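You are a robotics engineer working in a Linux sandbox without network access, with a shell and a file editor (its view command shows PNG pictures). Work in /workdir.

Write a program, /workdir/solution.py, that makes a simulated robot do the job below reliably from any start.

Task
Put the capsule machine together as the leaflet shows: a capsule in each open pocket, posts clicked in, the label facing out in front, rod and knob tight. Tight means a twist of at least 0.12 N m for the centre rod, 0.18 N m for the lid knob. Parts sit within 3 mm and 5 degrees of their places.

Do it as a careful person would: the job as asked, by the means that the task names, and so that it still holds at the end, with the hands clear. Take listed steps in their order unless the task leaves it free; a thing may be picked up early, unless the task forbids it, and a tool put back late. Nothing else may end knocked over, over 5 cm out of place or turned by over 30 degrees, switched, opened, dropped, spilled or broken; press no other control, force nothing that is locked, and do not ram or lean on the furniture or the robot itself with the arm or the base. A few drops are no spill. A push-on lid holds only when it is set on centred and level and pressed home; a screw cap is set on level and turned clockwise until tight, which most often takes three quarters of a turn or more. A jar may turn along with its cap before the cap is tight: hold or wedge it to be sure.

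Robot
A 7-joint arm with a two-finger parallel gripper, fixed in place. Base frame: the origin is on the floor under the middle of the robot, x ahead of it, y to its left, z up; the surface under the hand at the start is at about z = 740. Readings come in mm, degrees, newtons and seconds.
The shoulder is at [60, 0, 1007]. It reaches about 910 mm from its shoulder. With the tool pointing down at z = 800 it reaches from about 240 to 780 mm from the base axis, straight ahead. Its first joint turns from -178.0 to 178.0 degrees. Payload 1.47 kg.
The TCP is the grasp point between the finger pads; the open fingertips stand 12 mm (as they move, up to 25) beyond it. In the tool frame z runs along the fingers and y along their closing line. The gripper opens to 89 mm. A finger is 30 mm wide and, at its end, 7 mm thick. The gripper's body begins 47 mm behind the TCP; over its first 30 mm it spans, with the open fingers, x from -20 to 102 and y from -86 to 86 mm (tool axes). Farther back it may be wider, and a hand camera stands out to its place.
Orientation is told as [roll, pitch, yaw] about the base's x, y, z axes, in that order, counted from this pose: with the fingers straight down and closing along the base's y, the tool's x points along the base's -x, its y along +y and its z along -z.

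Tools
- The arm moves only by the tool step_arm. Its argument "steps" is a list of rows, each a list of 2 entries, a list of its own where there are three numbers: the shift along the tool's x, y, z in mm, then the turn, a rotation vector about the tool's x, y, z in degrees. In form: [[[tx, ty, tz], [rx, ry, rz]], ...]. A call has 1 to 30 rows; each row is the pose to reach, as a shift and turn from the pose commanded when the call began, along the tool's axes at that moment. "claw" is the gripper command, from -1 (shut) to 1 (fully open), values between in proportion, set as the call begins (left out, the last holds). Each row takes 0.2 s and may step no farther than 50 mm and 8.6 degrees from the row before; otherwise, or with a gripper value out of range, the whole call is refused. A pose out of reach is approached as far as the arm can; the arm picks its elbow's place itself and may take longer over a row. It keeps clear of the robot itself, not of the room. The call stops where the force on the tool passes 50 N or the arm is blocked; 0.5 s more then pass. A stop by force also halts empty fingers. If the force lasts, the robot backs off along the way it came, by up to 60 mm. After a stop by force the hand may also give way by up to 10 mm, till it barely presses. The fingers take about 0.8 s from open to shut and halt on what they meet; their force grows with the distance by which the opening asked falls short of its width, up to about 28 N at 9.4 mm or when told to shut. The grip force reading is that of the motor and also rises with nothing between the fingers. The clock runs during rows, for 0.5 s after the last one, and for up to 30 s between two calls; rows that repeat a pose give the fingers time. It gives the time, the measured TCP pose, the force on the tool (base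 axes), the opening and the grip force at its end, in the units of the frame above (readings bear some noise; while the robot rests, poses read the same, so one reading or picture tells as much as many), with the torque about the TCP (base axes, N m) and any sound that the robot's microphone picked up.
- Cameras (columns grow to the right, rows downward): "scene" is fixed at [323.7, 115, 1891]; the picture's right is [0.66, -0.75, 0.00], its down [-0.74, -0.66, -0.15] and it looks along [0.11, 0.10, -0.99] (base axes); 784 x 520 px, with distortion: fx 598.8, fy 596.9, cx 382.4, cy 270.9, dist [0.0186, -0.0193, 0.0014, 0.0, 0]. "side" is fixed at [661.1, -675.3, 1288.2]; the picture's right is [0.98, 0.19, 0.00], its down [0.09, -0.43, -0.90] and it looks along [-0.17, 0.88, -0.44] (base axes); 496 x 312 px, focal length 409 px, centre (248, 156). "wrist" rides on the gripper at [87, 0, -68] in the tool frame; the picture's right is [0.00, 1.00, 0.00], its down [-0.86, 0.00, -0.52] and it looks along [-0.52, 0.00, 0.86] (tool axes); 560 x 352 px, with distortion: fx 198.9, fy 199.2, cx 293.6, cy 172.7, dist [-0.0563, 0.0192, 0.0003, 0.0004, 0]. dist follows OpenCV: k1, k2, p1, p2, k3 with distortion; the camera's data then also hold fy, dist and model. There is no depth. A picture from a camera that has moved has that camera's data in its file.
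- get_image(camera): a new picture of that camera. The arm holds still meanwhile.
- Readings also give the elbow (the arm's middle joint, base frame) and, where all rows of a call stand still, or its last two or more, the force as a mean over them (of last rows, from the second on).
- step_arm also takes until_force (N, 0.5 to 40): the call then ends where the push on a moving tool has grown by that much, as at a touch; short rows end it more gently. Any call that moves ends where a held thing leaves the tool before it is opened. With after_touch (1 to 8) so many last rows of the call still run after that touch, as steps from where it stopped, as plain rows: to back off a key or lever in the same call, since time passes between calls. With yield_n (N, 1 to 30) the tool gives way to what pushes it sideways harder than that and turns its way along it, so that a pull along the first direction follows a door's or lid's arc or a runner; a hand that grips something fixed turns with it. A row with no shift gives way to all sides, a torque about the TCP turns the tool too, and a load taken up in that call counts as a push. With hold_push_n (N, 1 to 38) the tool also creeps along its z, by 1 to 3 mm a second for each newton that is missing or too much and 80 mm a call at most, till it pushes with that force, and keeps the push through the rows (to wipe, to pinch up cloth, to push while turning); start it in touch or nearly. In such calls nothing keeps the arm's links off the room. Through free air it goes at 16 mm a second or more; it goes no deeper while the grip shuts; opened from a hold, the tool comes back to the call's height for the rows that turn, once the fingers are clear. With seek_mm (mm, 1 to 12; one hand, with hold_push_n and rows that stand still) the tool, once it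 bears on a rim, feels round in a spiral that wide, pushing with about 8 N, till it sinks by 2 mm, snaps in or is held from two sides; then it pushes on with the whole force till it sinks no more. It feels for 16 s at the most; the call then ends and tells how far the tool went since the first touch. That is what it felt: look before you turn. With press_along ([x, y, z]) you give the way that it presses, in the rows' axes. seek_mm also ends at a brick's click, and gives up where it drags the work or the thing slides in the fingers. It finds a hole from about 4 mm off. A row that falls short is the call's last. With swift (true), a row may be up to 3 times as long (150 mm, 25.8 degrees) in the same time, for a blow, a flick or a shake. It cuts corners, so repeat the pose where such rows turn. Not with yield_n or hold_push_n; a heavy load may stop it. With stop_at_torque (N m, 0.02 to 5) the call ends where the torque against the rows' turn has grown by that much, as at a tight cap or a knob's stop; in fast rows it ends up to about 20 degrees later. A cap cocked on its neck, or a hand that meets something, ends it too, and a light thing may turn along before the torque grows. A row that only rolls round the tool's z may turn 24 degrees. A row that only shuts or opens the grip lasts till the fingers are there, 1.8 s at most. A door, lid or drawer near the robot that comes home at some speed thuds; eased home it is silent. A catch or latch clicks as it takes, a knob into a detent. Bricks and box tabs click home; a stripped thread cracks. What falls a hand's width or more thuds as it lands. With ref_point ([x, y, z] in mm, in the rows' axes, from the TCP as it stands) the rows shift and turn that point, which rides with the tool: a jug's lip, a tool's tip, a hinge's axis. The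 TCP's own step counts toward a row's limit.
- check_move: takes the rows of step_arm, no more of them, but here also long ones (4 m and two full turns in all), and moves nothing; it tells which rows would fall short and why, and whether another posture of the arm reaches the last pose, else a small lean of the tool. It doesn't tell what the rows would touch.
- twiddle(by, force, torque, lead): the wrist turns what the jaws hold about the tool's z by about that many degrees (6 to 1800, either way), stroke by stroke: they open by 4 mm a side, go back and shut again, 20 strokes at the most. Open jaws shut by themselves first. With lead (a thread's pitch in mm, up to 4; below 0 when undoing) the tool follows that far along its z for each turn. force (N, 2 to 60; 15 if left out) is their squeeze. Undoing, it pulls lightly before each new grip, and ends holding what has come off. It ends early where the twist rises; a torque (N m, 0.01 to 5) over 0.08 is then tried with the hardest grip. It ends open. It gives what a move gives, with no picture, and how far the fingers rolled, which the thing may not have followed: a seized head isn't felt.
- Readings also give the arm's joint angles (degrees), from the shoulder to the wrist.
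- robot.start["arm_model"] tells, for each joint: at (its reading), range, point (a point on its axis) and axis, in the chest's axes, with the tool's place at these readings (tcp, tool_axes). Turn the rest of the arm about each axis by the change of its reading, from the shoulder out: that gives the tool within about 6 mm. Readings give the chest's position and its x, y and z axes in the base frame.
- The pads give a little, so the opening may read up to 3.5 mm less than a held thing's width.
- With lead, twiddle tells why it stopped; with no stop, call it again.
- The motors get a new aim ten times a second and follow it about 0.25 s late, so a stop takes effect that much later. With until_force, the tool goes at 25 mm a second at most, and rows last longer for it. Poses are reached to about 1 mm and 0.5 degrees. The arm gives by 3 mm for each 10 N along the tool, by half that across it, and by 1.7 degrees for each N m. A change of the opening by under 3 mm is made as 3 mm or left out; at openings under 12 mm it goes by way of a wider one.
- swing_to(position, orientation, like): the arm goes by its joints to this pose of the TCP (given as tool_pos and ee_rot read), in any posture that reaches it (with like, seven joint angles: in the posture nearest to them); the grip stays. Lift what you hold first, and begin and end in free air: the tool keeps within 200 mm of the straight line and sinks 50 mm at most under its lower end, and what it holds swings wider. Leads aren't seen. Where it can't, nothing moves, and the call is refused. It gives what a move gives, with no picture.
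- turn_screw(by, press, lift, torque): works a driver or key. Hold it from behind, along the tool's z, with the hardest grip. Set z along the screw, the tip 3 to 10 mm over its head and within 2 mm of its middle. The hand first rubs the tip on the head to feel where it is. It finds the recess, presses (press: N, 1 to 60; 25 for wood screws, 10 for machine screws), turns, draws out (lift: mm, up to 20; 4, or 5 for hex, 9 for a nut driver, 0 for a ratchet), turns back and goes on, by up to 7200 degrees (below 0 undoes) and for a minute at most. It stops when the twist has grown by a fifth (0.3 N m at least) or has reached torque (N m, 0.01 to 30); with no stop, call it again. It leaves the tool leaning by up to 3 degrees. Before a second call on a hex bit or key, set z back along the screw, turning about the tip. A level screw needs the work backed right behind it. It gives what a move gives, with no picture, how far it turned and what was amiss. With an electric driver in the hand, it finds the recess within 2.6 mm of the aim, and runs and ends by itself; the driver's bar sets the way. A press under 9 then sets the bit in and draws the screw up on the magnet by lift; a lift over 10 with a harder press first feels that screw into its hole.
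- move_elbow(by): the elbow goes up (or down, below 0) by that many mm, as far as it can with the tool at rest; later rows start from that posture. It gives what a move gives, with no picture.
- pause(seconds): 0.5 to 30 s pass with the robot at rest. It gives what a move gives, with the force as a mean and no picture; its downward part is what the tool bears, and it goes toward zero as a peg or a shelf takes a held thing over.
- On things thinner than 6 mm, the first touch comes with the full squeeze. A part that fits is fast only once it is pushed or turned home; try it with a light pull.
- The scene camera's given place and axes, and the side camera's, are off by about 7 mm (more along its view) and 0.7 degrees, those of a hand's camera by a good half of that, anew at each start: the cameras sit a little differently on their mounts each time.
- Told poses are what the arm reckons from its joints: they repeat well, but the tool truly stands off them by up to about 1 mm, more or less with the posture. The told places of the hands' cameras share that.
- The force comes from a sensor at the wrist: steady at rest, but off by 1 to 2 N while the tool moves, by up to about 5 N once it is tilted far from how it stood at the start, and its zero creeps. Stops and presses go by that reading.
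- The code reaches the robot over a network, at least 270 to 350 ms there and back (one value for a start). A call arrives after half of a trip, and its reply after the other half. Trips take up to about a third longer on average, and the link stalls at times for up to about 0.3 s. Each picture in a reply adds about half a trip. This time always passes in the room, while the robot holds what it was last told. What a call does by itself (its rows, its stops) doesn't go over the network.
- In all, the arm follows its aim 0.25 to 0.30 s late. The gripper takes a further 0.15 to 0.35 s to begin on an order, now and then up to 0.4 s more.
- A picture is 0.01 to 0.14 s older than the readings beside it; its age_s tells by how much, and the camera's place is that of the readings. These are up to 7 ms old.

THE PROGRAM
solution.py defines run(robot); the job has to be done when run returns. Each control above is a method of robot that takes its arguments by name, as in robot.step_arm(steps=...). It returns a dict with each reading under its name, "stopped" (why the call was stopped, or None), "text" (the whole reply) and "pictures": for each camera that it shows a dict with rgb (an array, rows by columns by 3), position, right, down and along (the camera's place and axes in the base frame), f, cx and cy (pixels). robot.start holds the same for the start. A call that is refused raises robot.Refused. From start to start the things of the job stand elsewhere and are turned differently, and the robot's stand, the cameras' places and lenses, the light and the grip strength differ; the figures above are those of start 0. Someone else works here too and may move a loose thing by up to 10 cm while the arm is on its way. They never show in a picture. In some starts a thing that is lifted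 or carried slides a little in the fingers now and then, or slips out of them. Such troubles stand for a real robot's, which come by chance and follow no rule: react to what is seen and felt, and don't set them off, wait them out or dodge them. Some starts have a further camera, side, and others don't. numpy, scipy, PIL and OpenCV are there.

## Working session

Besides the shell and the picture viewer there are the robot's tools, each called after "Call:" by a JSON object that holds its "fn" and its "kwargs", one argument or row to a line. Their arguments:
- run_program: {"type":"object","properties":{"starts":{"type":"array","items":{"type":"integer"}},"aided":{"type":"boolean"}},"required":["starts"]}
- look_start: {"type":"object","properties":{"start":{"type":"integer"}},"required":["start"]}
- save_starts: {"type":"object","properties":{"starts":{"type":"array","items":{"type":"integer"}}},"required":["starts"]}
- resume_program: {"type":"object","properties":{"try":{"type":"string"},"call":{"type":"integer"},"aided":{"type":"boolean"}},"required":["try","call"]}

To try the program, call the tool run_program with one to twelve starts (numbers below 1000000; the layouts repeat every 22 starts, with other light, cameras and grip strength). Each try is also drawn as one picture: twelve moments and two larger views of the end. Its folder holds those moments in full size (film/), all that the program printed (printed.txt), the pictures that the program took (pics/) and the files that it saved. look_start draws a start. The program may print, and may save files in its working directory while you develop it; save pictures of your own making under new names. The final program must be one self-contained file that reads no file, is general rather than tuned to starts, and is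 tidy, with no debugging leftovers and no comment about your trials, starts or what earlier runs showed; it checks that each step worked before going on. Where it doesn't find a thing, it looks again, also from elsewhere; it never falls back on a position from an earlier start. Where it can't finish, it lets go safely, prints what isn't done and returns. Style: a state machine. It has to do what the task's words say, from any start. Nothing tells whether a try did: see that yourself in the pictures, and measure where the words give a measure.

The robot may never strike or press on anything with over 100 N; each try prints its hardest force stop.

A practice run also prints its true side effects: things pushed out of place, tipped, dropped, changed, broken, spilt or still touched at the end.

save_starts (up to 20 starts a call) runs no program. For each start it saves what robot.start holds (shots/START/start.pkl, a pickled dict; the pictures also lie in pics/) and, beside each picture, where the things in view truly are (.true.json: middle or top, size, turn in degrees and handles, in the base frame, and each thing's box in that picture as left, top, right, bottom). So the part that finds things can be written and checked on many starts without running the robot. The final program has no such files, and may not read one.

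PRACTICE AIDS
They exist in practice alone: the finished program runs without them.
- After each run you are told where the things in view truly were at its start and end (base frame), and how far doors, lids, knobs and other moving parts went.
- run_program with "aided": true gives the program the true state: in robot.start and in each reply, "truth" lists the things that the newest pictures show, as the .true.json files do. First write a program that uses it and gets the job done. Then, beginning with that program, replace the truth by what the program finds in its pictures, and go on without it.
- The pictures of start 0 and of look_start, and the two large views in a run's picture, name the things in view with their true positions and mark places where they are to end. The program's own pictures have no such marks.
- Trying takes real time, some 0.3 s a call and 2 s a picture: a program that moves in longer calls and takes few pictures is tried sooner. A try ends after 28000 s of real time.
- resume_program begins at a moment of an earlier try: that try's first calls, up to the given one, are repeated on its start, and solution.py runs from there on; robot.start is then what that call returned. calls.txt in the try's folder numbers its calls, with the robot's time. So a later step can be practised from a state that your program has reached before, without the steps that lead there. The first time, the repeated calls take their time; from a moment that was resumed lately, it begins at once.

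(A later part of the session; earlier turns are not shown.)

```bash
cd /workdir; cat dev/src/7_job.py | sed -n 1,480p
```

```text
# ---------------------------------------------------------------- the parts and where they are

DECK_TOP = 99.0
THREAD_PITCH = 1.0
GLIMPSED = 0.33    # the least quality of a fit that is worth a closer look
SEEN = 0.45        # that counts where a thing is expected
SURE = 0.6         # and where it is not


class Part:
    def __init__(self, name, shape, place=None, slot=None, base=None, symmetry=None):
        self.name, self.shape = name, shape
        self.place = place    # where it belongs, in the body's frame
        self.seat = place     # where it was seen to sit, in the body's frame
        self.slot = slot      # where it waits, in the rack's frame
        self.base = base      # the part with some play that it goes onto
        self.symmetry = shape.symmetry if symmetry is None else symmetry
        self.pose = None      # in the base frame, while it is not in the machine
        self.seated = False
        self.done = False


def leaflet_order():
    deck = Part("deck plate", DECK, frame(z=DECK_TOP - 5))
    wheel = Part("capsule wheel", WHEEL, frame(z=DECK_TOP), base=deck)
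    rod = Part("centre rod", ROD, frame(z=71), ROD_SLOT, base=deck)
    return [
        Part("coin drawer", DRAWER, frame(-32, -12, 10)),
        Part("coin mechanism", MECHANISM, frame(-30, -72.6, 42)),
        deck,
        wheel,
        Part("brush plate", BRUSH, frame(38, 0, DECK_TOP), base=deck),
        *[Part(f"capsule {i}", CAPSULE, frame(*POCKETS[i], DECK_TOP), base=wheel) for i in (1, 2, 3)],
        rod,
        *[Part(f"post {i + 1}", POST, frame(*SOCKETS[i], 88), POST_SLOTS[i]) for i in range(4)],
        Part("front pane", PANE, frame(0, -71, 100), PANE_SLOTS[0], symmetry=1),
        *[Part(f"plain pane {i}", PANE, frame(yaw=90 * i) @ frame(0, -71, 100), PANE_SLOTS[i])
          for i in (1, 2, 3)],
        Part("lid", LID, frame(z=193), symmetry=2),
        Part("lid knob", KNOB, frame(z=218.6), base=rod),
    ]


def stands_on_table(pose):
    return tilt_of(pose) < 4 and abs(pose[2, 3] - TABLE) < 2.5


class Scene:
    """What is known about the things on the table."""

    def __init__(self):
        self.table = None
        self.body, self.leaflet = Part("machine body", BODY), Part("leaflet", LEAFLET)
        self.rack = Part("rack", RACK)
        self.parts = leaflet_order()
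        self.everything = [self.body, self.leaflet, self.rack, Part("brush stand", STAND), *self.parts]

    def things(self, *left_out):
        return [(p.shape, self.body.pose @ p.seat if p.seated else p.pose)
                for p in self.everything if p.pose is not None and p not in left_out]

    def place_of(self, part):
        play = part.base.seat @ inverse(part.base.place) if part.base else np.eye(4)
        return self.body.pose @ play @ part.place

    def slots_for(self, part):
        return [self.rack.pose @ p.slot for p in self.parts if p.shape is part.shape and p.slot is not None]

    def in_rack(self, part, pose):
        return tilt_of(pose) < 10 and any(gap(pose, slot)[0] < 6 for slot in self.slots_for(part))

    def free_slots(self, part):
        taken = [rider.pose for rider in self.riders(self.rack) if rider is not part]
        return [slot for slot in self.slots_for(part) if all(gap(slot, pose)[0] > 6 for pose in taken)]

    def riders(self, thing):
        if thing is self.rack:
            return [p for p in self.parts if not p.seated and p.pose is not None and self.in_rack(p, p.pose)]
        return [p for p in self.parts if p.seated and thing is self.body]

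    def put(self, thing, pose):
        """Notes a thing's new pose; what stands in the rack goes along with it."""
        if thing is self.rack and thing.pose is not None:
            pose = min(look_alikes(pose, 2), key=lambda alike: gap(alike, thing.pose)[1])
            for rider in self.riders(thing):
                rider.pose = pose @ inverse(thing.pose) @ rider.pose
        thing.pose = pose

    def take_stock(self, pictures, shapes=tuple(PATCHES), left_out=None):
        """Finds whatever stands on the table and does not show clearly where it is believed to be."""
        for shape, thing in itertools.product(shapes, self.everything):
            if thing.shape is not shape or thing.seated or thing in (self.body, left_out):
                continue
            others, quality = self.things(thing, left_out, *self.riders(thing)), 0.0
            if thing.pose is not None:
                views = by_view(pictures, thing.pose[:3, 3])
                pose, quality = locate(views, shape, [thing.pose], 6, others=others) if views else (thing.pose, 1.0)
                if quality > SEEN:
                    self.put(thing, pose)
            found = sightings(pictures, shape, self.table, others) if quality < 0.8 else []
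            if found and found[0][1] > quality + 0.15: log(f"stock {thing.name} {quality:.2f} {show(found[0][0])} q {[round(q, 2) for _, q in found[:3]]}")  #D
            if found and found[0][1] > max(SEEN, quality + 0.15):
                self.put(thing, found[0][0])

    def find_machine(self, pictures):
        """Whether the machine, as far as it is built, shows at or near its pose."""
        riders = self.riders(self.body)
        machine = merged([(BODY, np.zeros(3)), *((p.shape, p.seat[:3, 3]) for p in riders if p.shape is not PANE)])
        before, others = self.body.pose, self.things(self.body, *riders)
        views = by_view(pictures, before[:3, 3])
        fits = [locate(views, machine, [before], 6, others=others) if views else (before, 1.0)]
        for seed in (seed for view in views for seed in view.blobs("red", TABLE + 80, 3000, 90000)):
            if max(quality for _, quality in fits) < SEEN and np.linalg.norm(seed - before[:3, 3]) < 250:
                fits.append(locate(views, machine, all_turns(machine, seed), 30, keep=6))
        pose, quality = max(fits, key=lambda fit: fit[1])
        log(f"machine q {quality:.2f} {show(inverse(before) @ pose)}")  #D
        if quality > GLIMPSED and gap(pose, before)[0] > 2:
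            self.body.pose = pose
        return quality > GLIMPSED

    def is_covered(self):
        return any(part.seated for part in self.parts if part.shape is LID)

    def fill_rack(self, pictures):
        """Tells from the label, if that shows, which way the rack stands and where its contents are."""
        options = list(itertools.product(look_alikes(self.rack.pose, 2), PANE_SLOTS, look_alikes(np.eye(4), 2)))
        shares = [label_share(pictures, rack @ slot @ turn) for rack, slot, turn in options]
        log(f"label {np.argmax(shares)} {np.sort(np.round(shares, 2))[-2:]}")  #D
        if max(shares) < 0.15:
            return False
        self.rack.pose, slot, turn = options[np.argmax(shares)]
        slots = [slot @ turn, *(other for other in PANE_SLOTS if other is not slot)]
        for pane, slot in zip((p for p in self.parts if p.shape is PANE), slots):
            pane.slot = slot
        for part in self.parts:
            if part.slot is not None:
                part.pose = self.rack.pose @ part.slot
        return True

    def track(self, thing, pictures, part):
        """Follows small shifts of the body or the rack; tells whether it is still there, as far as that shows."""
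        if self.is_covered() or (part.shape is LID and len(pictures) == 1):
            return True
        pose, quality = refine(pictures, BODY if thing is self.body else SLOTTED_RACK, thing.pose,
                               (2, 2, 0, 0, 0, 1), self.things(thing), reaches=(5, 3, 2, 1.5, 1.2))
        log(f"body q {quality:.2f} {thing.name} {show(inverse(thing.pose) @ pose)}")  #D
        is_there = quality > (SEEN if thing is self.body else SURE)
        if is_there:
            self.put(thing, pose)
        return is_there or len(by_view(pictures, thing.pose[:3, 3] + thing.shape.height * UP)) == 0

    def measure(self, pictures, part, guess):
        """Fits a loose part near a pose, with as much freedom as its way of resting leaves it."""
        shape, others = part.shape, self.things(part)
        if part.slot is not None and tilt_of(guess) < 9:
            level = TABLE + part.slot[2, 3] if self.in_rack(part, guess) else guess[2, 3]
            foot = frame(*carry(guess, [0, 0, 7])[:2], level + 7, yaw_of(guess))
            if shape is PANE:
                leaning = [foot @ frame(roll=lean) @ frame(z=-7) for lean in np.arange(-8, 8.1, 0.5)]
                starts, spread = search(pictures[0], shape, leaning, 1, 8), (2, 0.7, 0, 1, 0, 1)
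            else:
                starts, spread = [foot @ frame(z=-7)], (3, 3, 0, 1, 1, 2)
                starts += [start for picture in pictures for start in search(picture, shape, starts, 9)]
            pose, quality = max((refine(pictures, shape, start, spread, others, foot, (2, 1.5, 1.2, 1.2))
                                 for start in starts), key=lambda fit: fit[1], default=(guess, 0.0))
            if shape is not PANE:
                pose = frame(*carry(pose, [0, 0, shape.height - 13])[:2], level, yaw_of(pose))
        else:
            level = stands_on_table(guess) and shape is not BRUSH
            start = frame(*guess[:2, 3], TABLE, yaw_of(guess)) if level else guess
            middle = frame(*carry(start, shape.middle))
            starts = [middle @ frame(yaw=turn) @ inverse(middle) @ start for turn in (0, -5, 5, -10, 10)]
            pose, quality = locate(pictures, shape, starts, 8, ON_TABLE if level else ANY_WAY, others)
        if len(pictures) > 1:
            free, support = refine(pictures, shape, pose, (4, 4, 4, 3, 3, 3), others, reaches=(5, 4, 3, 2, 1.5, 1.2))
            support *= colour_worth(pictures, shape, free, others)
            pose, quality = (free, support) if support > max(quality + 0.15, SURE) else (pose, quality)
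        if tilt_of(pose) > TIPPED:
            flat, support = locate(pictures, shape, [flattened(shape, pose, others)], 5, ON_TABLE, others)
            if support > quality - 0.08 and np.linalg.norm(carry(flat - pose, shape.middle)) < 8:
                pose, quality = flat, support
        if not part.symmetry:
            pose = pose @ frame(yaw=yaw_of(inverse(pose) @ guess))
        return pose, quality

    def sits_in_place(self, pictures, part):
        """Whether the pictures show a part at its place; if so, notes just how it sits."""
        place, proud = self.place_of(part), HANDLING[part.shape].proud
        spread, others = (2, 2, 0, 0, 0, 3 * bool(part.symmetry)), self.things(part)
        starts = [shifted(place, rise * UP) for rise in np.linspace(proud, 0, int(proud / 2) + 1)]
        starts += search(pictures[0], part.shape, starts, 3)
        pose, quality = max((refine(pictures, part.shape, start, spread, others) for start in starts),
                            key=lambda fit: fit[1] - 0.03 * np.linalg.norm((fit[0] - place)[:2, 3]))
        log(f"placed q {quality:.2f} {show(inverse(place) @ pose)}", pictures, [(part.shape, pose)])  #D
        pose[2, 3] = place[2, 3]
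        distance, angle = gap(pose, place)
        quality *= colour_worth(pictures, part.shape, pose, others) > 0.5
        part.seated = quality > (SURE if part.shape in (PANE, ROD) else SEEN) and distance < 3 + bool(proud) and angle < 6
        if part.seated:
            part.seat, part.pose = inverse(self.body.pose) @ pose, pose
        return part.seated

    def likeliest(self, pictures, part, guesses, decoys):
        """The best fit near any of guesses. Edges of other things don't count, nor do poses within them."""
        shape, others = part.shape, self.things(part)
        rests = {picture: unexplained(picture, others, self.table) for picture in pictures}
        best = None, 0.0
        for guess in guesses:
            views = by_view(pictures, carry(guess, shape.middle))[:3]
            if not views:
                continue
            pose, quality = self.measure(views, part, guess)
            views = [rests[view] for view in views]
            quality = min(quality, 0.05 + refine(views, shape, pose, (0.1, 0.1, 0, 0, 0, 0), others, reaches=(1.2,))[1])
            points = [carry(pose, visible_edges(p, shape, pose, others)[0]) for p in views]
            own = np.concatenate([p.lookup(p.clear, p.project(shown)) for p, shown in zip(views, points)])
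            quality *= min(1.0, own.sum() / (0.3 * len(own) + 10))
            if not self.in_rack(part, pose) and gap(pose, self.place_of(part))[0] > 10:
                skin = carry(pose, shape.skin)
                support = min(distance_to(skin, others, 30).min(), skin[:, 2].min() - TABLE)
                quality *= np.interp(support, [-6, -2, 8, 20], [0.3, 1, 1, 0.3])
            quality *= 0.7 ** sum(np.linalg.norm(carry(pose, shape.middle) - decoy) < 10 for decoy in decoys)
            best = max(best, (pose, quality), key=lambda fit: fit[1])
        return best

    def seek(self, close, wide, part, near, decoys, random):
        """The likeliest pose of a part that may be anywhere, but most likely near a point, and its quality."""
        pictures = close + wide
        for rider in self.riders(self.rack):
            views = by_view(pictures, carry(rider.pose, rider.shape.middle))[:3]
            pose, quality = self.measure(views, rider, rider.pose) if views and rider is not part else (None, 0.0)
            if quality > SEEN and self.in_rack(rider, pose):
                rider.pose = pose
        shape, others = part.shape, self.things(part)
        guesses = [shifted(self.place_of(part), HANDLING[shape].proud * UP), *self.free_slots(part)]
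        if part.pose is not None:
            guesses.append(part.pose)
        if part.slot is None:
            guesses += [pose for pose, _ in sightings(pictures, shape, self.table, others)[:3]]
        pose, quality = self.likeliest(pictures, part, guesses, decoys)
        trail = f"{quality:.2f}"  #D
        grid = table_grid(self.table, 10, 15)
        nearby = [(close, grid[np.linalg.norm((grid - near)[:, :2], axis=1) < 150])] if close else []
        for views, seeds in (*nearby, (wide, grid)):
            if quality < 0.75 and len(seeds):
                hunted = self.likeliest(pictures, part, hunt(views, shape, seeds, self.table, others, random), decoys)
                trail += f" {hunted[1]:.2f}"  #D
                pose, quality = hunted if hunted[1] > quality + 0.05 else (pose, quality)
        log(f"search {trail} {pose is not None and show(pose)}", pictures, [(shape, pose)] * (pose is not None))  #D
        return pose, quality

    def way_round(self, pictures, part):
        """Which way round a found part lies, and the quality of the fit."""
        guesses = flips(part.shape, part.pose)
        if part.shape in SQUAT:
            ground = grounded([carry(part.pose, part.shape.middle)], self.things(part))[0]
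            attitudes = [frame(), frame(pitch=180), *(frame(yaw=yaw, pitch=90) for yaw in range(0, 360, 30))]
            guesses += [laid_on(part.shape, ground, attitude) for attitude in attitudes]
        pose, quality = self.likeliest(pictures, part, guesses, [])
        if part.shape is PANE and pose is not None:
            worth = (lambda flip: label_match(pictures, flip)) if part.symmetry == 1 else (lambda flip: flip[2, 2])
            pose = max(flips(PANE, pose), key=worth)
        log(f"confirm {quality:.2f} {pose is not None and show(pose)}", pictures, [(part.shape, pose)] * (pose is not None))  #D
        return pose, quality

# ---------------------------------------------------------------- the state machine

PATIENCE = 10    # setbacks with one part before the job is given up
HOVER = 16.0    # height over the first rim at which a carried part is measured
PECKS = [np.zeros(3), *(radius * heading(360 * k / count + 180 * (k % 2))
                        for radius, count in ((0.9, 4), (1.5, 8), (2.4, 12)) for k in range(count))]


class Job:
    """Each state is a method that returns the next state; a Setback leads to the state recover."""

    def __init__(self, robot):
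        self.robot, self.arm, self.scene = robot, Arm(robot), Scene()
        self.random = np.random.default_rng(0)
        self.part = None         # the part that is being fitted
        self.setbacks = 0        # with this part
        self.mishaps = 0         # setbacks since it was last picked up
        self.last_seen = None    # a point near which it should be
        self.decoys = []         # points at which something else looked like it
        self.grip = None
        self.held = None         # its pose in the tool's frame
        self.first_held = None   # the same as the fingers shut
        self.is_felt = False     # its height in the fingers has been felt since
        self.source = None       # the pose from which it was taken
        self.turn = None         # which of its place's look-alike turns it goes to
        self.aside = None        # the pose at which it is put down instead, for a new grip
        self.misfit = False      # it has to come out of its place again

    def run(self):
        state = self.survey
        while state is not None:
            self.arm.is_wary = self.setbacks > 0
            try:
                state = state()
            except (Setback, self.robot.Refused) as trouble:
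                log("SETBACK")  #D
                print(f"{self.part.name if self.part else 'survey'}: {trouble}")
                self.setbacks += 1
                state = self.recover if self.setbacks <= PATIENCE + 4 else None
        left = [part.name for part in self.scene.parts if not part.done]
        print("Not done: " + ", ".join(left) if left else "The capsule machine is assembled.")

    # ---- states

    def survey(self):
        """Looks over the table, calibrates the hand camera on the machine body and finds the parts."""
        arm, scene = self.arm, self.scene
        arm.camera.correction = np.eye(4)
        pictures = self.sweep()
        scene.table = table_outline(pictures)
        if scene.table is None:
            raise Setback("the table does not show")
        found = [fit for picture in pictures for fit in sightings([picture], BODY, scene.table, [])]
        body, support = calibrate(pictures, max(found, key=lambda fit: fit[1])[0]) if found else (None, 0.0)
        if support < SEEN:
            raise Setback("the machine body does not show")
        scene.body.pose = body
        scene.leaflet.pose = find_leaflet(pictures, scene.table, arm.kinematics.shoulder)
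        scene.take_stock(pictures, [RACK])
        if scene.rack.pose is None:
            raise Setback("the rack does not show")
        if not scene.fill_rack(pictures):
            loaded = [*scene.things(), (Shape([box(143, 80, 0, 170)]), scene.rack.pose)]
            pictures += [arm.look_at(carry(side, [0, 0, 80]), 300, yaw_of(side) + 90, loaded, pitches=(-20, -10, -30))
                         for side in look_alikes(scene.rack.pose, 2)]
            if not scene.fill_rack(pictures):
                raise Setback("the label does not show")
        pictures += self.look_around(carry(body, [0, 0, 100]), 200, (135, 45, -45, -135))
        body, support = calibrate(pictures, body)
        if support < 0.6:
            raise Setback("the machine body does not show clearly")
        scene.body.pose, scene.table = facing_front(pictures, body), table_outline(pictures[:3])
        log(f"calibrated {support:.2f} {show(arm.camera.correction)} body {show(scene.body.pose)} leaflet {scene.leaflet.pose is not None}")  #D
        scene.take_stock(pictures)
        for a, b in table_sides(scene.table)[:2]:
            scene.everything.append(Part("surroundings", SURROUNDINGS))
            scene.everything[-1].pose = frame(*(a + b) / 2, TABLE, bearing(b - a) - 90)
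        return self.next_part

    def next_part(self):
        if self.part is not None:
            self.part.done = True
        checkpoint(self)  #D
        self.part = next((part for part in self.scene.parts if not part.done), None)
        if self.part is None:
            return self.finish
        log(f"=== {self.part.name}")  #D
        self.setbacks, self.mishaps, self.decoys, self.misfit, self.arm.sounds = 0, 0, [], False, ""
        self.last_seen = None if self.part.pose is None else self.part.pose[:3, 3]
        return self.sight_rod if self.part.shape is KNOB else self.approach

    def sight_rod(self):
        """Measures where the tip of the rod is, since the rod may lean a little."""
        scene, rod = self.scene, self.part.base
        place = scene.body.pose @ rod.place
        pictures = self.look_around(carry(place, ROD.height * UP), 160, (110, 0, -110))
        fits = [refine(pictures, ROD_TIP, shifted(place, offset), (2, 2, 2, 0, 0, 0), scene.things(rod))
                for offset in [(0, 0), *oblong(1.5, 1.5)]]
        pose, quality = max(fits, key=lambda fit: fit[1])
        log(f"tip q {quality:.2f} {show(inverse(place) @ pose)}", pictures, [(ROD_TIP, pose)])  #D
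        if quality > SEEN:
            rod.seat = inverse(scene.body.pose) @ shifted(place, (pose - place)[:2, 3])
        return self.approach

    def find(self):
        """Looks for the part all over the table and where it was last seen, then closely at what is found."""
        part, scene = self.part, self.scene
        wide = self.sweep()
        if not scene.find_machine(wide):
            raise Setback("the machine does not show")
        scene.take_stock(wide, left_out=part)
        if self.last_seen is None and part.shape in PATCHES:
            glimpses = sightings(wide, part.shape, scene.table, scene.things(part))
            self.last_seen = glimpses[0][0][:3, 3] if glimpses else None
        close = [] if self.last_seen is None else self.look_closely()
        if self.sits_right(close):
            return self.secure
        part.pose, quality = scene.seek(close, wide, part, self.last_seen, self.decoys, self.random)
        if quality < GLIMPSED:
            part.pose = None
            raise Setback("it does not show anywhere")
        middle = carry(part.pose, part.shape.middle)
        if not close or np.linalg.norm((middle - self.last_seen)[:2]) > 50:
            before, self.last_seen = self.last_seen, middle
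            close = self.look_closely()
            self.last_seen = before
            if self.sits_right(close):
                return self.secure
        part.pose, quality = scene.way_round(close, part)
        if quality < max(SURE - 0.03 * len(self.decoys), SEEN):
            part.pose = None
            self.decoys.append(middle)
            raise Setback("what looked like it is something else")
        self.last_seen = middle
        return self.approach

    def approach(self):
        """Measures the part from close by, and plans how to take it."""
        part, arm, scene = self.part, self.arm, self.scene
        if part.pose is None:
            return self.find
        if not self.plan(grips(part.shape)):
            return self.make_room
        tool = part.pose @ self.grip.tool
        point, yaw = carry(tool, self.grip.pinch[:3, 3]), yaw_of(tool @ frame(yaw=90)) - 90
        yaws = [yaw]
        if part.shape is BRUSH or not stands_on_table(part.pose):
            yaws.insert(0, yaw + np.copysign(75, (arm.kinematics.azimuth(point) - yaw) % 360 - 180))
        pictures = [arm.look_at(point, 170, each, scene.things()) for each in yaws][::-1]
        if scene.in_rack(part, part.pose) and not scene.track(scene.rack, pictures, part) and self.setbacks % 3 < 2:
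            raise Setback("the rack is not where it was")
        pose, quality = scene.measure(pictures, part, part.pose)
        log(f"close q {quality:.2f} change {show(inverse(part.pose) @ pose)} at {show(pose)}", pictures, [(part.shape, pose)])  #D
        if quality < SEEN + 0.05 - 0.03 * self.setbacks:
            raise Setback("it is not where it was seen")
        distance, angle = gap(part.pose, pose)
        part.pose, self.last_seen = pose, carry(pose, part.shape.middle)
        if (distance > 3 or angle > 4 or tilt_of(pose) > TIPPED) and not self.plan(grips(part.shape)):
            return self.make_room
        return self.grasp

    def make_room(self):
        return self.slide_pane if self.part.shape is PANE and abs(self.part.pose[2, 1]) > 0.7 else self.slide

    def slide(self):
        """Draws a part that cannot be gripped into the open by its top."""
        part, scene = self.part, self.scene
        middle, skin = carry(part.pose, part.shape.middle), carry(part.pose, part.shape.skin)
        others = scene.things(part)
        options = [sliding_moves([middle[:2], middle[:2] + 70 * unit((spot - middle)[:2])])
                   for spot in free_spots(scene.table, self.arm.kinematics.shoulder, others, middle, 8)]
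        options.sort(key=lambda moves: hindrance(skin, moves, others))
        top = skin[skin[:, 2] > skin[:, 2].max() - 3].mean(0)
        has_moved = not scene.in_rack(part, part.pose) and self.drag(options, top, 0, 4)
        raise Setback("it was slid into the open" if has_moved else "there is no way to grip it")

    def slide_pane(self):
        """Turns a flat pane in the open, then draws it along till its top edge overhangs the table."""
        part, scene, shoulder = self.part, self.scene, self.arm.kinematics.shoulder
        middle, others = carry(part.pose, PANE.middle), scene.things(part)
        alikes = [flip for flip in flips(PANE, part.pose) if flip[2, 1] * part.pose[2, 1] > 0][:part.symmetry]
        goals = [tipped(pivot, part.pose, 90) for pivot in pivots(scene.table, shoulder) if self.can_raise_at(pivot)]
        if not goals:
            raise Setback("there is no room at the table's edge")
        part.pose = min(alikes, key=lambda pose: gap(pose, goals[0])[1])
        turn = yaw_of(goals[0] @ inverse(part.pose))
        if abs(turn) > 7:
            ends = free_spots(scene.table, shoulder, others, middle)
        elif any((abs(carry(inverse(goal), middle) - PANE.middle) < (30, 6, 7)).all() for goal in goals):
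            return self.raise_pane
        else:
            ends, turn = [carry(goal, PANE.middle) for goal in goals], 0.0
        route = roomy_route(scene.table, self.arm.kinematics, others, carry(part.pose, PANE.skin), middle, ends)
        if not self.drag([sliding_moves(route, turn)], middle + 2 * UP, WIDE_OPEN, 6):
            return self.slide
        raise Setback("it lies flat and was slid along")

    def raise_pane(self):
        """Tips up a pane that overhangs the table's edge, and shuts the fingers on it."""
        part, arm, things = self.part, self.arm, self.scene.things()
        pivot = frame(*part.pose[:2, 3], TABLE, bearing(part.pose[:3, 2]) + 90)
        part.pose = tipped(pivot, part.pose, RAISING_LEAN)
        self.mishaps += 1
        if not self.plan(grips(PANE)[:2]):
            raise Setback("there is no way to raise it")
        way = raising_way(pivot, part.pose @ self.grip.tool)
        arm.set_jaws(RAISING_OPENING)
        arm.travel(way[0], things)
        if not arm.follow([row for a, b in zip(way, way[1:]) for row in between(a, b, 4, 2)], until_force=6):
            raise Setback("the fingers ran into something")
        log(f"raised F {arm.reply['ft_force']}", [arm.picture()], [(PANE, part.pose)])  #D
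        self.shut_on(self.grip)
        return self.lift

    def grasp(self):
```

```bash
cd /workdir; cat dev/src/7_job.py | sed -n 480,920p
```

```text
    def grasp(self):
        """Shuts the fingers on the part. On corners of the lid's ten-sided boss, they go on to its flats."""
        part, arm = self.part, self.arm
        self.close_on(part.pose, self.grip)
        if part.shape is LID and arm.opening > self.grip.width + 1 and self.mishaps < 2:
            self.mishaps += 1
            arm.set_jaws(self.grip.loose)
            self.withdraw(self.grip.depth + 20)
            part.pose = part.pose @ frame(yaw=90)
            return self.approach
        return self.lift

    def lift(self):
        part, arm = self.part, self.arm
        self.source, self.mishaps, self.misfit, self.is_felt = part.pose, 0, False, False
        miss = carry(inverse(arm.pose), (part.pose @ self.grip.tool)[:3, 3])
        self.held = self.first_held = frame(miss[0], 0, miss[2]) @ inverse(self.grip.tool)
        arm.gripped = arm.opening
        log(f"grip w {arm.opening} F {arm.reply['ft_force']} miss {miss.round(1)}")  #D
        in_rack, bearing_before = self.scene.in_rack(part, self.source), arm.reply["ft_force"][2]
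        if in_rack and part.shape is PANE:    # it would wedge in its slot if it came up leaning
            waist = self.source @ frame(z=7)
            arm.move(frame(*waist[:3, 3], yaw_of(waist)) @ inverse(waist) @ arm.aim, 3)
        start = arm.aim
        if not arm.move(shifted(start, HANDLING[part.shape].draw * UP), 10):
            raise Setback("it does not come up")
        log(f"lifted F {arm.reply['ft_force']}")  #D
        if in_rack and arm.reply["ft_force"][2] < bearing_before - 3.5:
            arm.move(start, 4, until_force=12)
            self.let_go()
            raise Setback("it sticks in the rack")
        return self.settle if part.shape is PANE and not in_rack else self.bring

    def settle(self):
        """Sets the foot of a long part on the table, to feel how far it has slid in the fingers.
        A pane, which then stands square by itself, is gripped anew."""
        part, arm, others = self.part, self.arm, self.scene.things(self.part)
        pose = best_station(arm.kinematics, self.stopovers(True)[1], self.grip, self.grip.loose, 45, others)[1]
        self.is_felt = True
        if pose is None:
            return self.bring
        target = pose @ inverse(self.first_held)
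        arm.travel(shifted(target, 45 * UP), others, carry(self.held, part.shape.skin))
        for _ in range(2):
            arm.move(shifted(target, -12 * UP), 2, until_force=3.5)
        log(f"settled {(arm.pose - target)[2, 3]:.1f} fit {show(inverse(self.first_held) @ self.held)}")  #D
        if part.shape is PANE:
            arm.gripped = 0.0
            arm.set_jaws(self.grip.loose)
            arm.move(target, 4, until_force=6)
            self.shut_on(self.grip)
            arm.gripped = arm.opening
        self.held = self.first_held = self.first_held @ frame(z=(target - arm.pose)[2, 3])
        arm.move(shifted(arm.aim, 25 * UP), 10)
        return self.bring

    def bring(self):
        """Carries the part over its goal, and measures there how it sits in the hand."""
        part, arm, scene = self.part, self.arm, self.scene
        hover = shifted(self.goal() @ inverse(self.held), (self.catches()[0] + HOVER) * UP)
        arm.travel(hover, scene.things(part), carry(self.held, part.shape.skin))
        picture = arm.picture()
        doubt = 0.7 if self.mishaps or self.is_felt else 2
        self.held = fit_in_hand(picture, part.shape, self.first_held, self.grip.pinch, doubt, not self.is_felt)
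        part.pose = picture.tool @ self.held
        if part.slot is not None and not self.is_felt and gap(self.held, self.first_held)[0] > 3:
            return self.settle
        if self.aside is None and not scene.track(scene.body, [picture], part):
            self.mishaps += 1
            raise Setback("the machine is not where it was")
        if self.aside is not None and scene.in_rack(part, self.aside):
            slot = inverse(scene.rack.pose) @ self.aside
            scene.track(scene.rack, [picture], part)
            self.aside = scene.rack.pose @ slot
        return self.insert

    def insert(self):
        """Lowers the part by feel; where it catches on a rim, tries again a little to the side."""
        part, arm, handling = self.part, self.arm, HANDLING[self.part.shape]
        goal, catches = self.goal(), np.array(self.catches())
        slack = max(catches.min() - 15, handling.proud + 3.3)
        if self.aside is not None:
            slack = max(slack, 6 if self.scene.in_rack(part, goal) else 20)
        stretch = (3, 0.7, 0) if part.shape is PANE else (1, 1, 0)
        height = catches[0] + HOVER - 3
        for peck in PECKS[:13 if self.setbacks == 0 else None]:
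            target = shifted(goal @ inverse(self.held), carry(frame(yaw=yaw_of(goal)), peck * stretch))
            start = shifted(target, height * UP)
            lifted = shifted(arm.aim, max(start[2, 3] - arm.aim[2, 3], 0) * UP)
            arm.follow([*between(arm.aim, lifted, 10, 5), *between(lifted, start, 10, 3)])
            height = self.sink(target, catches, 4)
            if height > slack and abs(catches - height).min() > 4:
                height = self.sink(target, catches, 11)
            log(f"sunk {show(inverse(goal) @ arm.pose @ self.held)} F {arm.reply['ft_force']} M {arm.reply['moment']}")  #D
            if height < -5:
                raise Setback("it meets nothing where its seat should be")
            if height < slack:
                break
            height += 3.5
        else:
            raise Setback("it does not go in")
        in_line = np.linalg.norm((arm.pose - goal)[:2, 3]) < 2 and tilt_of(arm.pose @ POINT_DOWN) < 2
        return self.screw if handling.torque and in_line and self.aside is None else self.release

    def release(self):
        self.let_go()
        self.arm.set_jaws(self.grip.loose)
        self.withdraw(self.grip.depth + 20)
        if self.aside is None:
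            return self.check
        raise Setback("it was put down for a new grip")

    def check(self):
        """Looks whether the part sits in its place."""
        part, scene = self.part, self.scene
        stopped_short = (part.pose - scene.place_of(part))[2, 3] > 3.5 and not HANDLING[part.shape].proud
        picture = self.arm.picture()
        scene.track(scene.body, [picture], part)
        if not scene.sits_in_place([picture], part):
            raise Setback("it does not show in its place")
        return self.probe if stopped_short else self.secure

    def secure(self):
        last_steps = {ROD: self.screw, KNOB: self.screw, POST: self.click, PANE: self.probe}
        return last_steps.get(self.part.shape, self.next_part)

    def probe(self):
        """Feels whether the part has gone all the way in."""
        self.misfit = self.feel_top() > 2.5
        self.withdraw(20)
        if self.misfit:
            raise Setback("it does not go all the way in")
        return self.read_label if self.part.shape is PANE and self.part.symmetry == 1 else self.next_part

    def read_label(self):
        pane, things = self.part.pose, self.scene.things()
        pictures = [self.arm.look_at(carry(pane, LABEL.mean(0)), 200, yaw_of(side) + 90, things)
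                    for side in look_alikes(pane, 2)]
        outward, inward = (label_match(pictures, side) for side in look_alikes(pane, 2))
        log(f"reads {outward:.2f} {inward:.2f}", pictures, [(PANE, pane)])  #D
        self.misfit = inward > outward + 0.2
        if self.misfit:
            raise Setback("its label faces in")
        return self.next_part

    def click(self):
        """Presses on the post with the shut fingers, harder step by step, till it is heard to click."""
        arm = self.arm
        before = self.feel_top()
        for _ in range(12):
            if "snap" in arm.sounds or "click" in arm.sounds or arm.reply["ft_force"][2] > 40:
                break
            arm.move(shifted(arm.aim, -3 * UP), 1.5)
        log(f"press F {arm.reply['ft_force']} {arm.pose[2, 3]:.1f} {arm.sounds}")  #D
        after = self.feel_top(again=True)
        self.withdraw(20)
        if after > 2.5 or not ("snap" in arm.sounds or "click" in arm.sounds or after < max(before - 1, 0.8)):
            self.misfit = after > 4 or self.setbacks % 2 == 1
            raise Setback("it does not click in")
        return self.next_part

    def screw(self):
        """Turns the rod or the knob by its top, stroke by stroke, till it is hard to turn."""
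        part, arm, handling = self.part, self.arm, HANDLING[self.part.shape]
        if arm.gripped:
            self.let_go()
            part.seated = True
        else:
            rise = self.feel_top()
            self.withdraw(20)
            self.take_in_place(grips(part.shape)[:1], rise)
        for _ in range(int(handling.proud / THREAD_PITCH / 2.5) + 3):
            arm.call("twiddle", by=900, lead=THREAD_PITCH, torque=handling.torque)
            log(f"twiddle {arm.pose[2, 3]:.1f} {extra(arm.reply)}")  #D
            if arm.stopped:
                break
        verdict = arm.stopped
        arm.set_jaws(self.grip.loose)
        self.withdraw(self.grip.depth + 20)
        self.scene.track(self.scene.body, [arm.picture()], part)
        rise = self.feel_top()
        self.withdraw(20)
        if rise > 2.2:
            self.take_in_place(grips(part.shape)[:1], rise)
            self.misfit = bool(verdict) or rise > handling.proud - 1
            if verdict:
                arm.call("twiddle", by=-900, lead=-THREAD_PITCH)
            raise Setback("it does not screw down")
        return self.tighten

    def tighten(self):
        """Gives the last twist in small steps, and measures it at rest. The rod's thin shaft would
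        slip in the fingers, so it is taken by its collar."""
        arm, shape = self.arm, self.part.shape
        asked = HANDLING[shape].torque
        collar = [Grip(ROD, frame(z=72, pitch=tilt), 22, -np.sign(tilt) * 9, 6) for tilt in (-40, -50, 55)]
        self.grip, pose = self.station(collar if shape is ROD else grips(shape)[:9], 0)
        self.reach_round(pose, self.grip)
        axis = frame(*carry(arm.pose, self.grip.pinch[:3, 3]))
        zero, torques = arm.torque_about(axis), [0.0]
        self.shut_on(self.grip)
        while len(torques) < 30 and min(torques[-2:]) < asked + 0.06 and torques[-1] < asked + 0.12:
            arm.follow([axis @ frame(yaw=-turn) @ inverse(axis) @ arm.aim for turn in (0.5, 1, 1)])
            torques.append(arm.torque_about(axis) - zero)
        arm.set_jaws(self.grip.loose)
        torque = max(torques) - max(arm.torque_about(axis) - zero, 0)
        log(f"torques {np.round(torques, 2).tolist()} zero {zero:.2f} {arm.torque_about(axis):.2f} -> {torque:.2f}")  #D
        self.withdraw(self.grip.depth + 20)
        if torque < asked + 0.03:
            raise Setback("it is not tight yet")
        print(f"{self.part.name}: tight at {torque:.2f} N m")
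        return self.next_part

    def recover(self):
        """With the part in hand, tries once more and then puts it back; else draws back and looks anew."""
        arm = self.arm
        if arm.gripped:
            self.mishaps += 1
            if self.mishaps > 1 or self.setbacks > PATIENCE:
                self.aside = self.resting_place()
            if self.mishaps < 5 and self.setbacks < PATIENCE + 3:
                return self.settle if self.part.slot is not None and self.mishaps % 2 else self.bring
            arm.move(shifted(arm.aim, (TABLE - arm.aim[2, 3]) * UP), 4, until_force=4)
        if self.held is not None:
            self.let_go()
        if arm.opening < WIDE_OPEN - 5:
            arm.set_jaws(max(arm.opening + 7, 14))
            self.withdraw(45)
        if self.setbacks > PATIENCE:
            return self.finish
        return self.survey if self.part is None else self.find

    def finish(self):
        self.arm.rise_to(TABLE + 380)

    # ---- what the states share

    def sweep(self):
        """Pictures of the whole table from high up, from a little elsewhere after each setback."""
        arm = self.arm
        overview = Picture(self.robot.start["pictures"]["scene"], Camera())
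        green = overview.on_level(np.argwhere(overview.colours["green"])[::20, ::-1], TABLE)
        ahead = np.percentile(arm.kinematics.azimuth(green), [3, 97]).mean() + (0, 8, -8)[self.setbacks % 3]
        side = np.copysign(36, arm.kinematics.azimuth(arm.pose[:3, 3]) - ahead)
        pictures = []
        for azimuth in (ahead + side, ahead, ahead - side):
            eye = arm.kinematics.shoulder + 475 * heading(azimuth)
            pose = frame(*eye[:2], TABLE + 440, azimuth + 180, 33) @ POINT_DOWN @ frame(*-arm.camera.mount[:3, 3])
            room = room_for(hand(WIDE_OPEN).skin, [pose], self.scene.things())[0]
            arm.travel(shifted(pose, max(TRAVEL_ROOM + 5 - room, 0) * UP), self.scene.things())
            pictures.append(arm.picture())
        return pictures

    def look_around(self, point, distance, turns):
        facing, pictures = self.arm.kinematics.azimuth(point) + 180, []
        for turn in turns:
            pictures.append(self.arm.look_at(point, distance, facing + turn, self.scene.things(),
                                             pitches=(15, 0, 30, 50, 70), unlike=pictures))
        return pictures

    def look_closely(self):
        spot = grounded([self.last_seen], self.scene.things(self.part))[0] + 20 * UP
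        distance = 190 if self.part.shape in SQUAT and self.setbacks % 2 == 0 else 250
        return self.look_around(spot, distance, 25 * (self.setbacks % 3 - 1) + np.array([100, 0, -100]))

    def sits_right(self, pictures):
        """Whether close pictures show the part in its place after all."""
        part, scene = self.part, self.scene
        part.seated = False
        top = carry(scene.place_of(part), part.shape.height * UP)
        views = [p for p in by_view(pictures, top) if np.linalg.norm((p.pose[:3, 3] - top)[:2]) < 170]
        return (len(views) > 1 and scene.track(scene.body, views, part)
                and not self.misfit and scene.sits_in_place(views, part))

    def stopovers(self, is_held=False):
        """Poses at which the part may be put down: in the rack, standing, leaning and lying."""
        part, scene, kinematics = self.part, self.scene, self.arm.kinematics
        slots = [pose for slot in scene.free_slots(part) for pose in look_alikes(slot, part.shape.symmetry)]
        points = free_spots(scene.table, kinematics.shoulder, scene.things(part), part.pose[:3, 3])
        standing = [laid_on(part.shape, point, frame(yaw=yaw)) for point in points for yaw in range(0, 360, 45)]
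        leaning = [laid_on(part.shape, point, frame(yaw=yaw, pitch=pitch))
                   for point in points for yaw in range(0, 360, 45) for pitch in (25, -25) if part.shape in SQUAT]
        lying = [laid_on(part.shape, point, frame(yaw=kinematics.azimuth(point) + yaw, pitch=90) @ frame(yaw=side))
                 for yaw, point, side in itertools.product((45, -45, 0, 90, -90), points, range(0, 360, 90))
                 if side * (part.shape.symmetry or 4) < 360]
        return slots, standing * (is_held or part.slot is None), leaning, lying * (part.shape is not PANE)

    def plan(self, options):
        """Chooses a grip that leads to the part's place or, failing that, to a spot for a better grip."""
        part, kinematics, handling = self.part, self.arm.kinematics, HANDLING[self.part.shape]
        place, others = self.scene.place_of(part), self.scene.things(part)
        others = [(shape, frame(*pose[:3, 3], yaw_of(pose)) if shape is PANE and tilt_of(pose) < 10 else pose)
                  for shape, pose in others]    # panes that lean in their slots give way
        slots, standing, leaning, lying = self.stopovers()

        def choice(some, source, targets, rise=handling.draw + 5):
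            return targets and choose_grip(kinematics, part.shape, some, look_alikes(source, part.symmetry),
                                           targets, rise, others)

        def upright_choice(some, source):
            return (choice(some, source, look_alikes(place, part.symmetry), handling.catches[0] + HOVER)
                    or choice(some, source, slots) or choice(some, source, standing) or choice(some, source, leaning))

        chosen = upright_choice(options, part.pose)
        if not chosen:
            options = [grip for grip in options if choice([grip], part.pose, look_alikes(part.pose, part.symmetry))]
            legs = (choice(options, part.pose, [pose]) for pose in lying
                    if gap(pose, part.pose)[0] > 40 or pose[:3, 2] @ part.pose[:3, 2] < 0.9)
            chosen = next((leg for leg in legs if leg and upright_choice(grips(part.shape), leg[2])), None)
        if chosen:
            self.grip, part.pose, target = chosen
            self.turn, self.aside = inverse(place) @ target, target if gap(place, target)[0] > 1 else None
            log(f"plan grip {show(self.grip.tool @ POINT_DOWN)} pinch {self.grip.pinch[[0, 2], 3].round()} {'' if self.aside is None else show(target)}")  #D
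        return bool(chosen)

    def resting_place(self):
        """Where to put down a part that does not go in; after a failure there, anywhere in the open."""
        part, scene, kinematics = self.part, self.scene, self.arm.kinematics
        others, rise = scene.things(part), HANDLING[part.shape].draw + 5
        for poses in itertools.islice(filter(None, self.stopovers()), self.mishaps // 4, None):
            pose = best_station(kinematics, poses, self.grip, self.grip.loose, rise, others)[1]
            if pose is not None:
                return pose
        return laid_on(part.shape, free_spots(scene.table, kinematics.shoulder, others, part.pose[:3, 3])[0], self.source)

    def can_raise_at(self, pivot):
        grip, kinematics, others = grips(PANE)[0], self.arm.kinematics, self.scene.things(self.part)
        flat, raised = (tipped(pivot, self.part.pose, lean) for lean in (90, RAISING_LEAN))
        pose = best_station(kinematics, look_alikes(raised, 2), grip, RAISING_OPENING, 25, others)[1]
        return (pose is not None and distance_to(carry(flat, PANE.skin), others).min() > 10
                and kinematics.solve(raising_way(pivot, pose @ grip.tool))[1].min() > 8 + 3 * self.mishaps)

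    def drag(self, options, top, opening, push):
        """Bears on a point of the part and takes it through the first of some runs of moves that is in reach."""
        part, arm, scene = self.part, self.arm, self.scene
        ways = (pressing_way(arm.kinematics, moves, top, opening, scene.things(part)) for moves in options)
        tools = next(filter(len, ways), None)
        if tools is None:
            return False
        log(f"slide {len(tools)} of {len(options[0])} opening {opening} to {show(tools[-1] @ inverse(tools[0]) @ part.pose)}")  #D
        arm.set_jaws(opening)
        arm.travel(shifted(tools[0], 30 * UP), scene.things())
        arm.move(shifted(tools[0], -8 * UP), 2, until_force=3)
        tools = [*[tools[0]] * 5, *tools]
        for first in range(0, len(tools), 15):
            rows = [shifted(tool, (arm.aim - tool)[2, 3] * UP) for tool in tools[first:first + 15]]
            arm.follow(rows, hold_push_n=push, press_along=(-arm.aim[2, :3]).tolist())
            log(f"slid {np.round(gap(arm.pose, rows[-1]), 1)} F {arm.reply['ft_force']} M {arm.reply['moment']}")  #D
            if arm.stopped or np.linalg.norm(arm.reply["ft_force"][:2]) > 2 * push + 3:
                break
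        part.pose = shifted(arm.pose, (tools[0] - arm.pose)[2, 3] * UP) @ inverse(tools[0]) @ part.pose
        self.last_seen = carry(part.pose, part.shape.middle)
        self.withdraw(30)
        return True

    def goal(self):
        return self.scene.place_of(self.part) @ self.turn if self.aside is None else self.aside

    def catches(self):
        handling = HANDLING[self.part.shape]
        return handling.catches if self.aside is None else (handling.draw - 12,)

    def reach_round(self, pose, grip):
        """Slides the open fingers onto a part at a pose."""
        arm, tool = self.arm, pose @ grip.tool
        arm.set_jaws(grip.wide)
        arm.travel(tool @ frame(z=-grip.depth - 12), self.scene.things())
        if not arm.move(tool, 4, until_force=6) and gap(arm.pose, tool)[0] > 3:
            raise Setback("the fingers ran into something")

    def shut_on(self, grip):
        self.arm.set_jaws(0)
        if abs(self.arm.opening - grip.width) > 1.5 + 0.05 * grip.width:
            raise Setback(f"the fingers shut to {self.arm.opening} mm instead of {grip.width} mm")

    def close_on(self, pose, grip):
        self.reach_round(pose, grip)
        self.shut_on(grip)

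    def station(self, options, rise):
        """The first of some grips that reaches the part in its place, and the part's pose for it."""
        poses = look_alikes(shifted(self.scene.body.pose @ self.part.seat, rise * UP), self.part.symmetry)
        for grip in options:
            pose = best_station(self.arm.kinematics, poses, grip, grip.wide, 15, self.scene.things(self.part))[1]
            if pose is not None:
                return grip, pose
        raise Setback("it cannot be reached in its place")

    def take_in_place(self, options, rise):
        self.grip, pose = self.station(options, rise)
        self.close_on(pose, self.grip)

    def feel_top(self, again=False):
        """Sets the shut fingertips on the part and tells how far it stands over its place."""
        arm, shape = self.arm, self.part.shape
        if again:
            arm.move(shifted(arm.pose, 4 * UP))
        else:
            self.grip, pose = self.station(fingertips_on(shape), 0)
            arm.set_jaws(0)
            arm.travel(shifted(pose @ self.grip.tool, (HANDLING[shape].proud + 8) * UP), self.scene.things())
        arm.move(shifted(arm.aim, -24 * UP), 1.2, until_force=3.5)
        rise = (arm.pose @ self.grip.pinch - self.scene.place_of(self.part))[2, 3] - shape.height
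        log(f"top {rise:.1f} F {arm.reply['ft_force']} lean {tilt_of(arm.pose @ POINT_DOWN):.0f}")  #D
        if rise < -4:
            self.misfit = True
            raise Setback("it is not in its place")
        return rise

    def sink(self, target, catches, force):
        """Goes down till the push has grown by force, slowly near each rim; tells the height over target."""
        heights = [self.arm.aim[2, 3] - target[2, 3]]
        while heights[-1] > -8:
            near_rim = abs(np.r_[catches, HANDLING[self.part.shape].proud] - heights[-1] + 3).min() < 6
            heights.append(heights[-1] - (1.5 if near_rim else 4))
        if len(heights) > 1:
            self.arm.follow([shifted(target, height * UP) for height in heights[1:]], until_force=force)
        return self.arm.pose[2, 3] - target[2, 3]

    def let_go(self):
        """Notes that the part no longer rides with the hand."""
        self.part.pose = self.arm.pose @ self.held
        self.last_seen = carry(self.part.pose, self.part.shape.middle)
        if not self.arm.gripped:
            self.part.pose = None
        self.arm.gripped, self.held = 0.0, None

    def withdraw(self, distance):
        """Draws the fingers back and opens them wide as soon as there is room."""
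        arm = self.arm
        back = arm.aim @ frame(z=-distance)
        higher = [shifted(back, rise * UP) for rise in range(20, 160, 20)]
        room = room_for(hand(WIDE_OPEN).skin, higher, self.scene.things())
        arm.follow([*between(arm.aim, back, 15, 5), *between(back, higher[np.argmax(room > 5)], 20, 5)])
        arm.set_jaws(WIDE_OPEN)


def run(robot):
    return debug_run(robot)  #D
    Job(robot).run()
```

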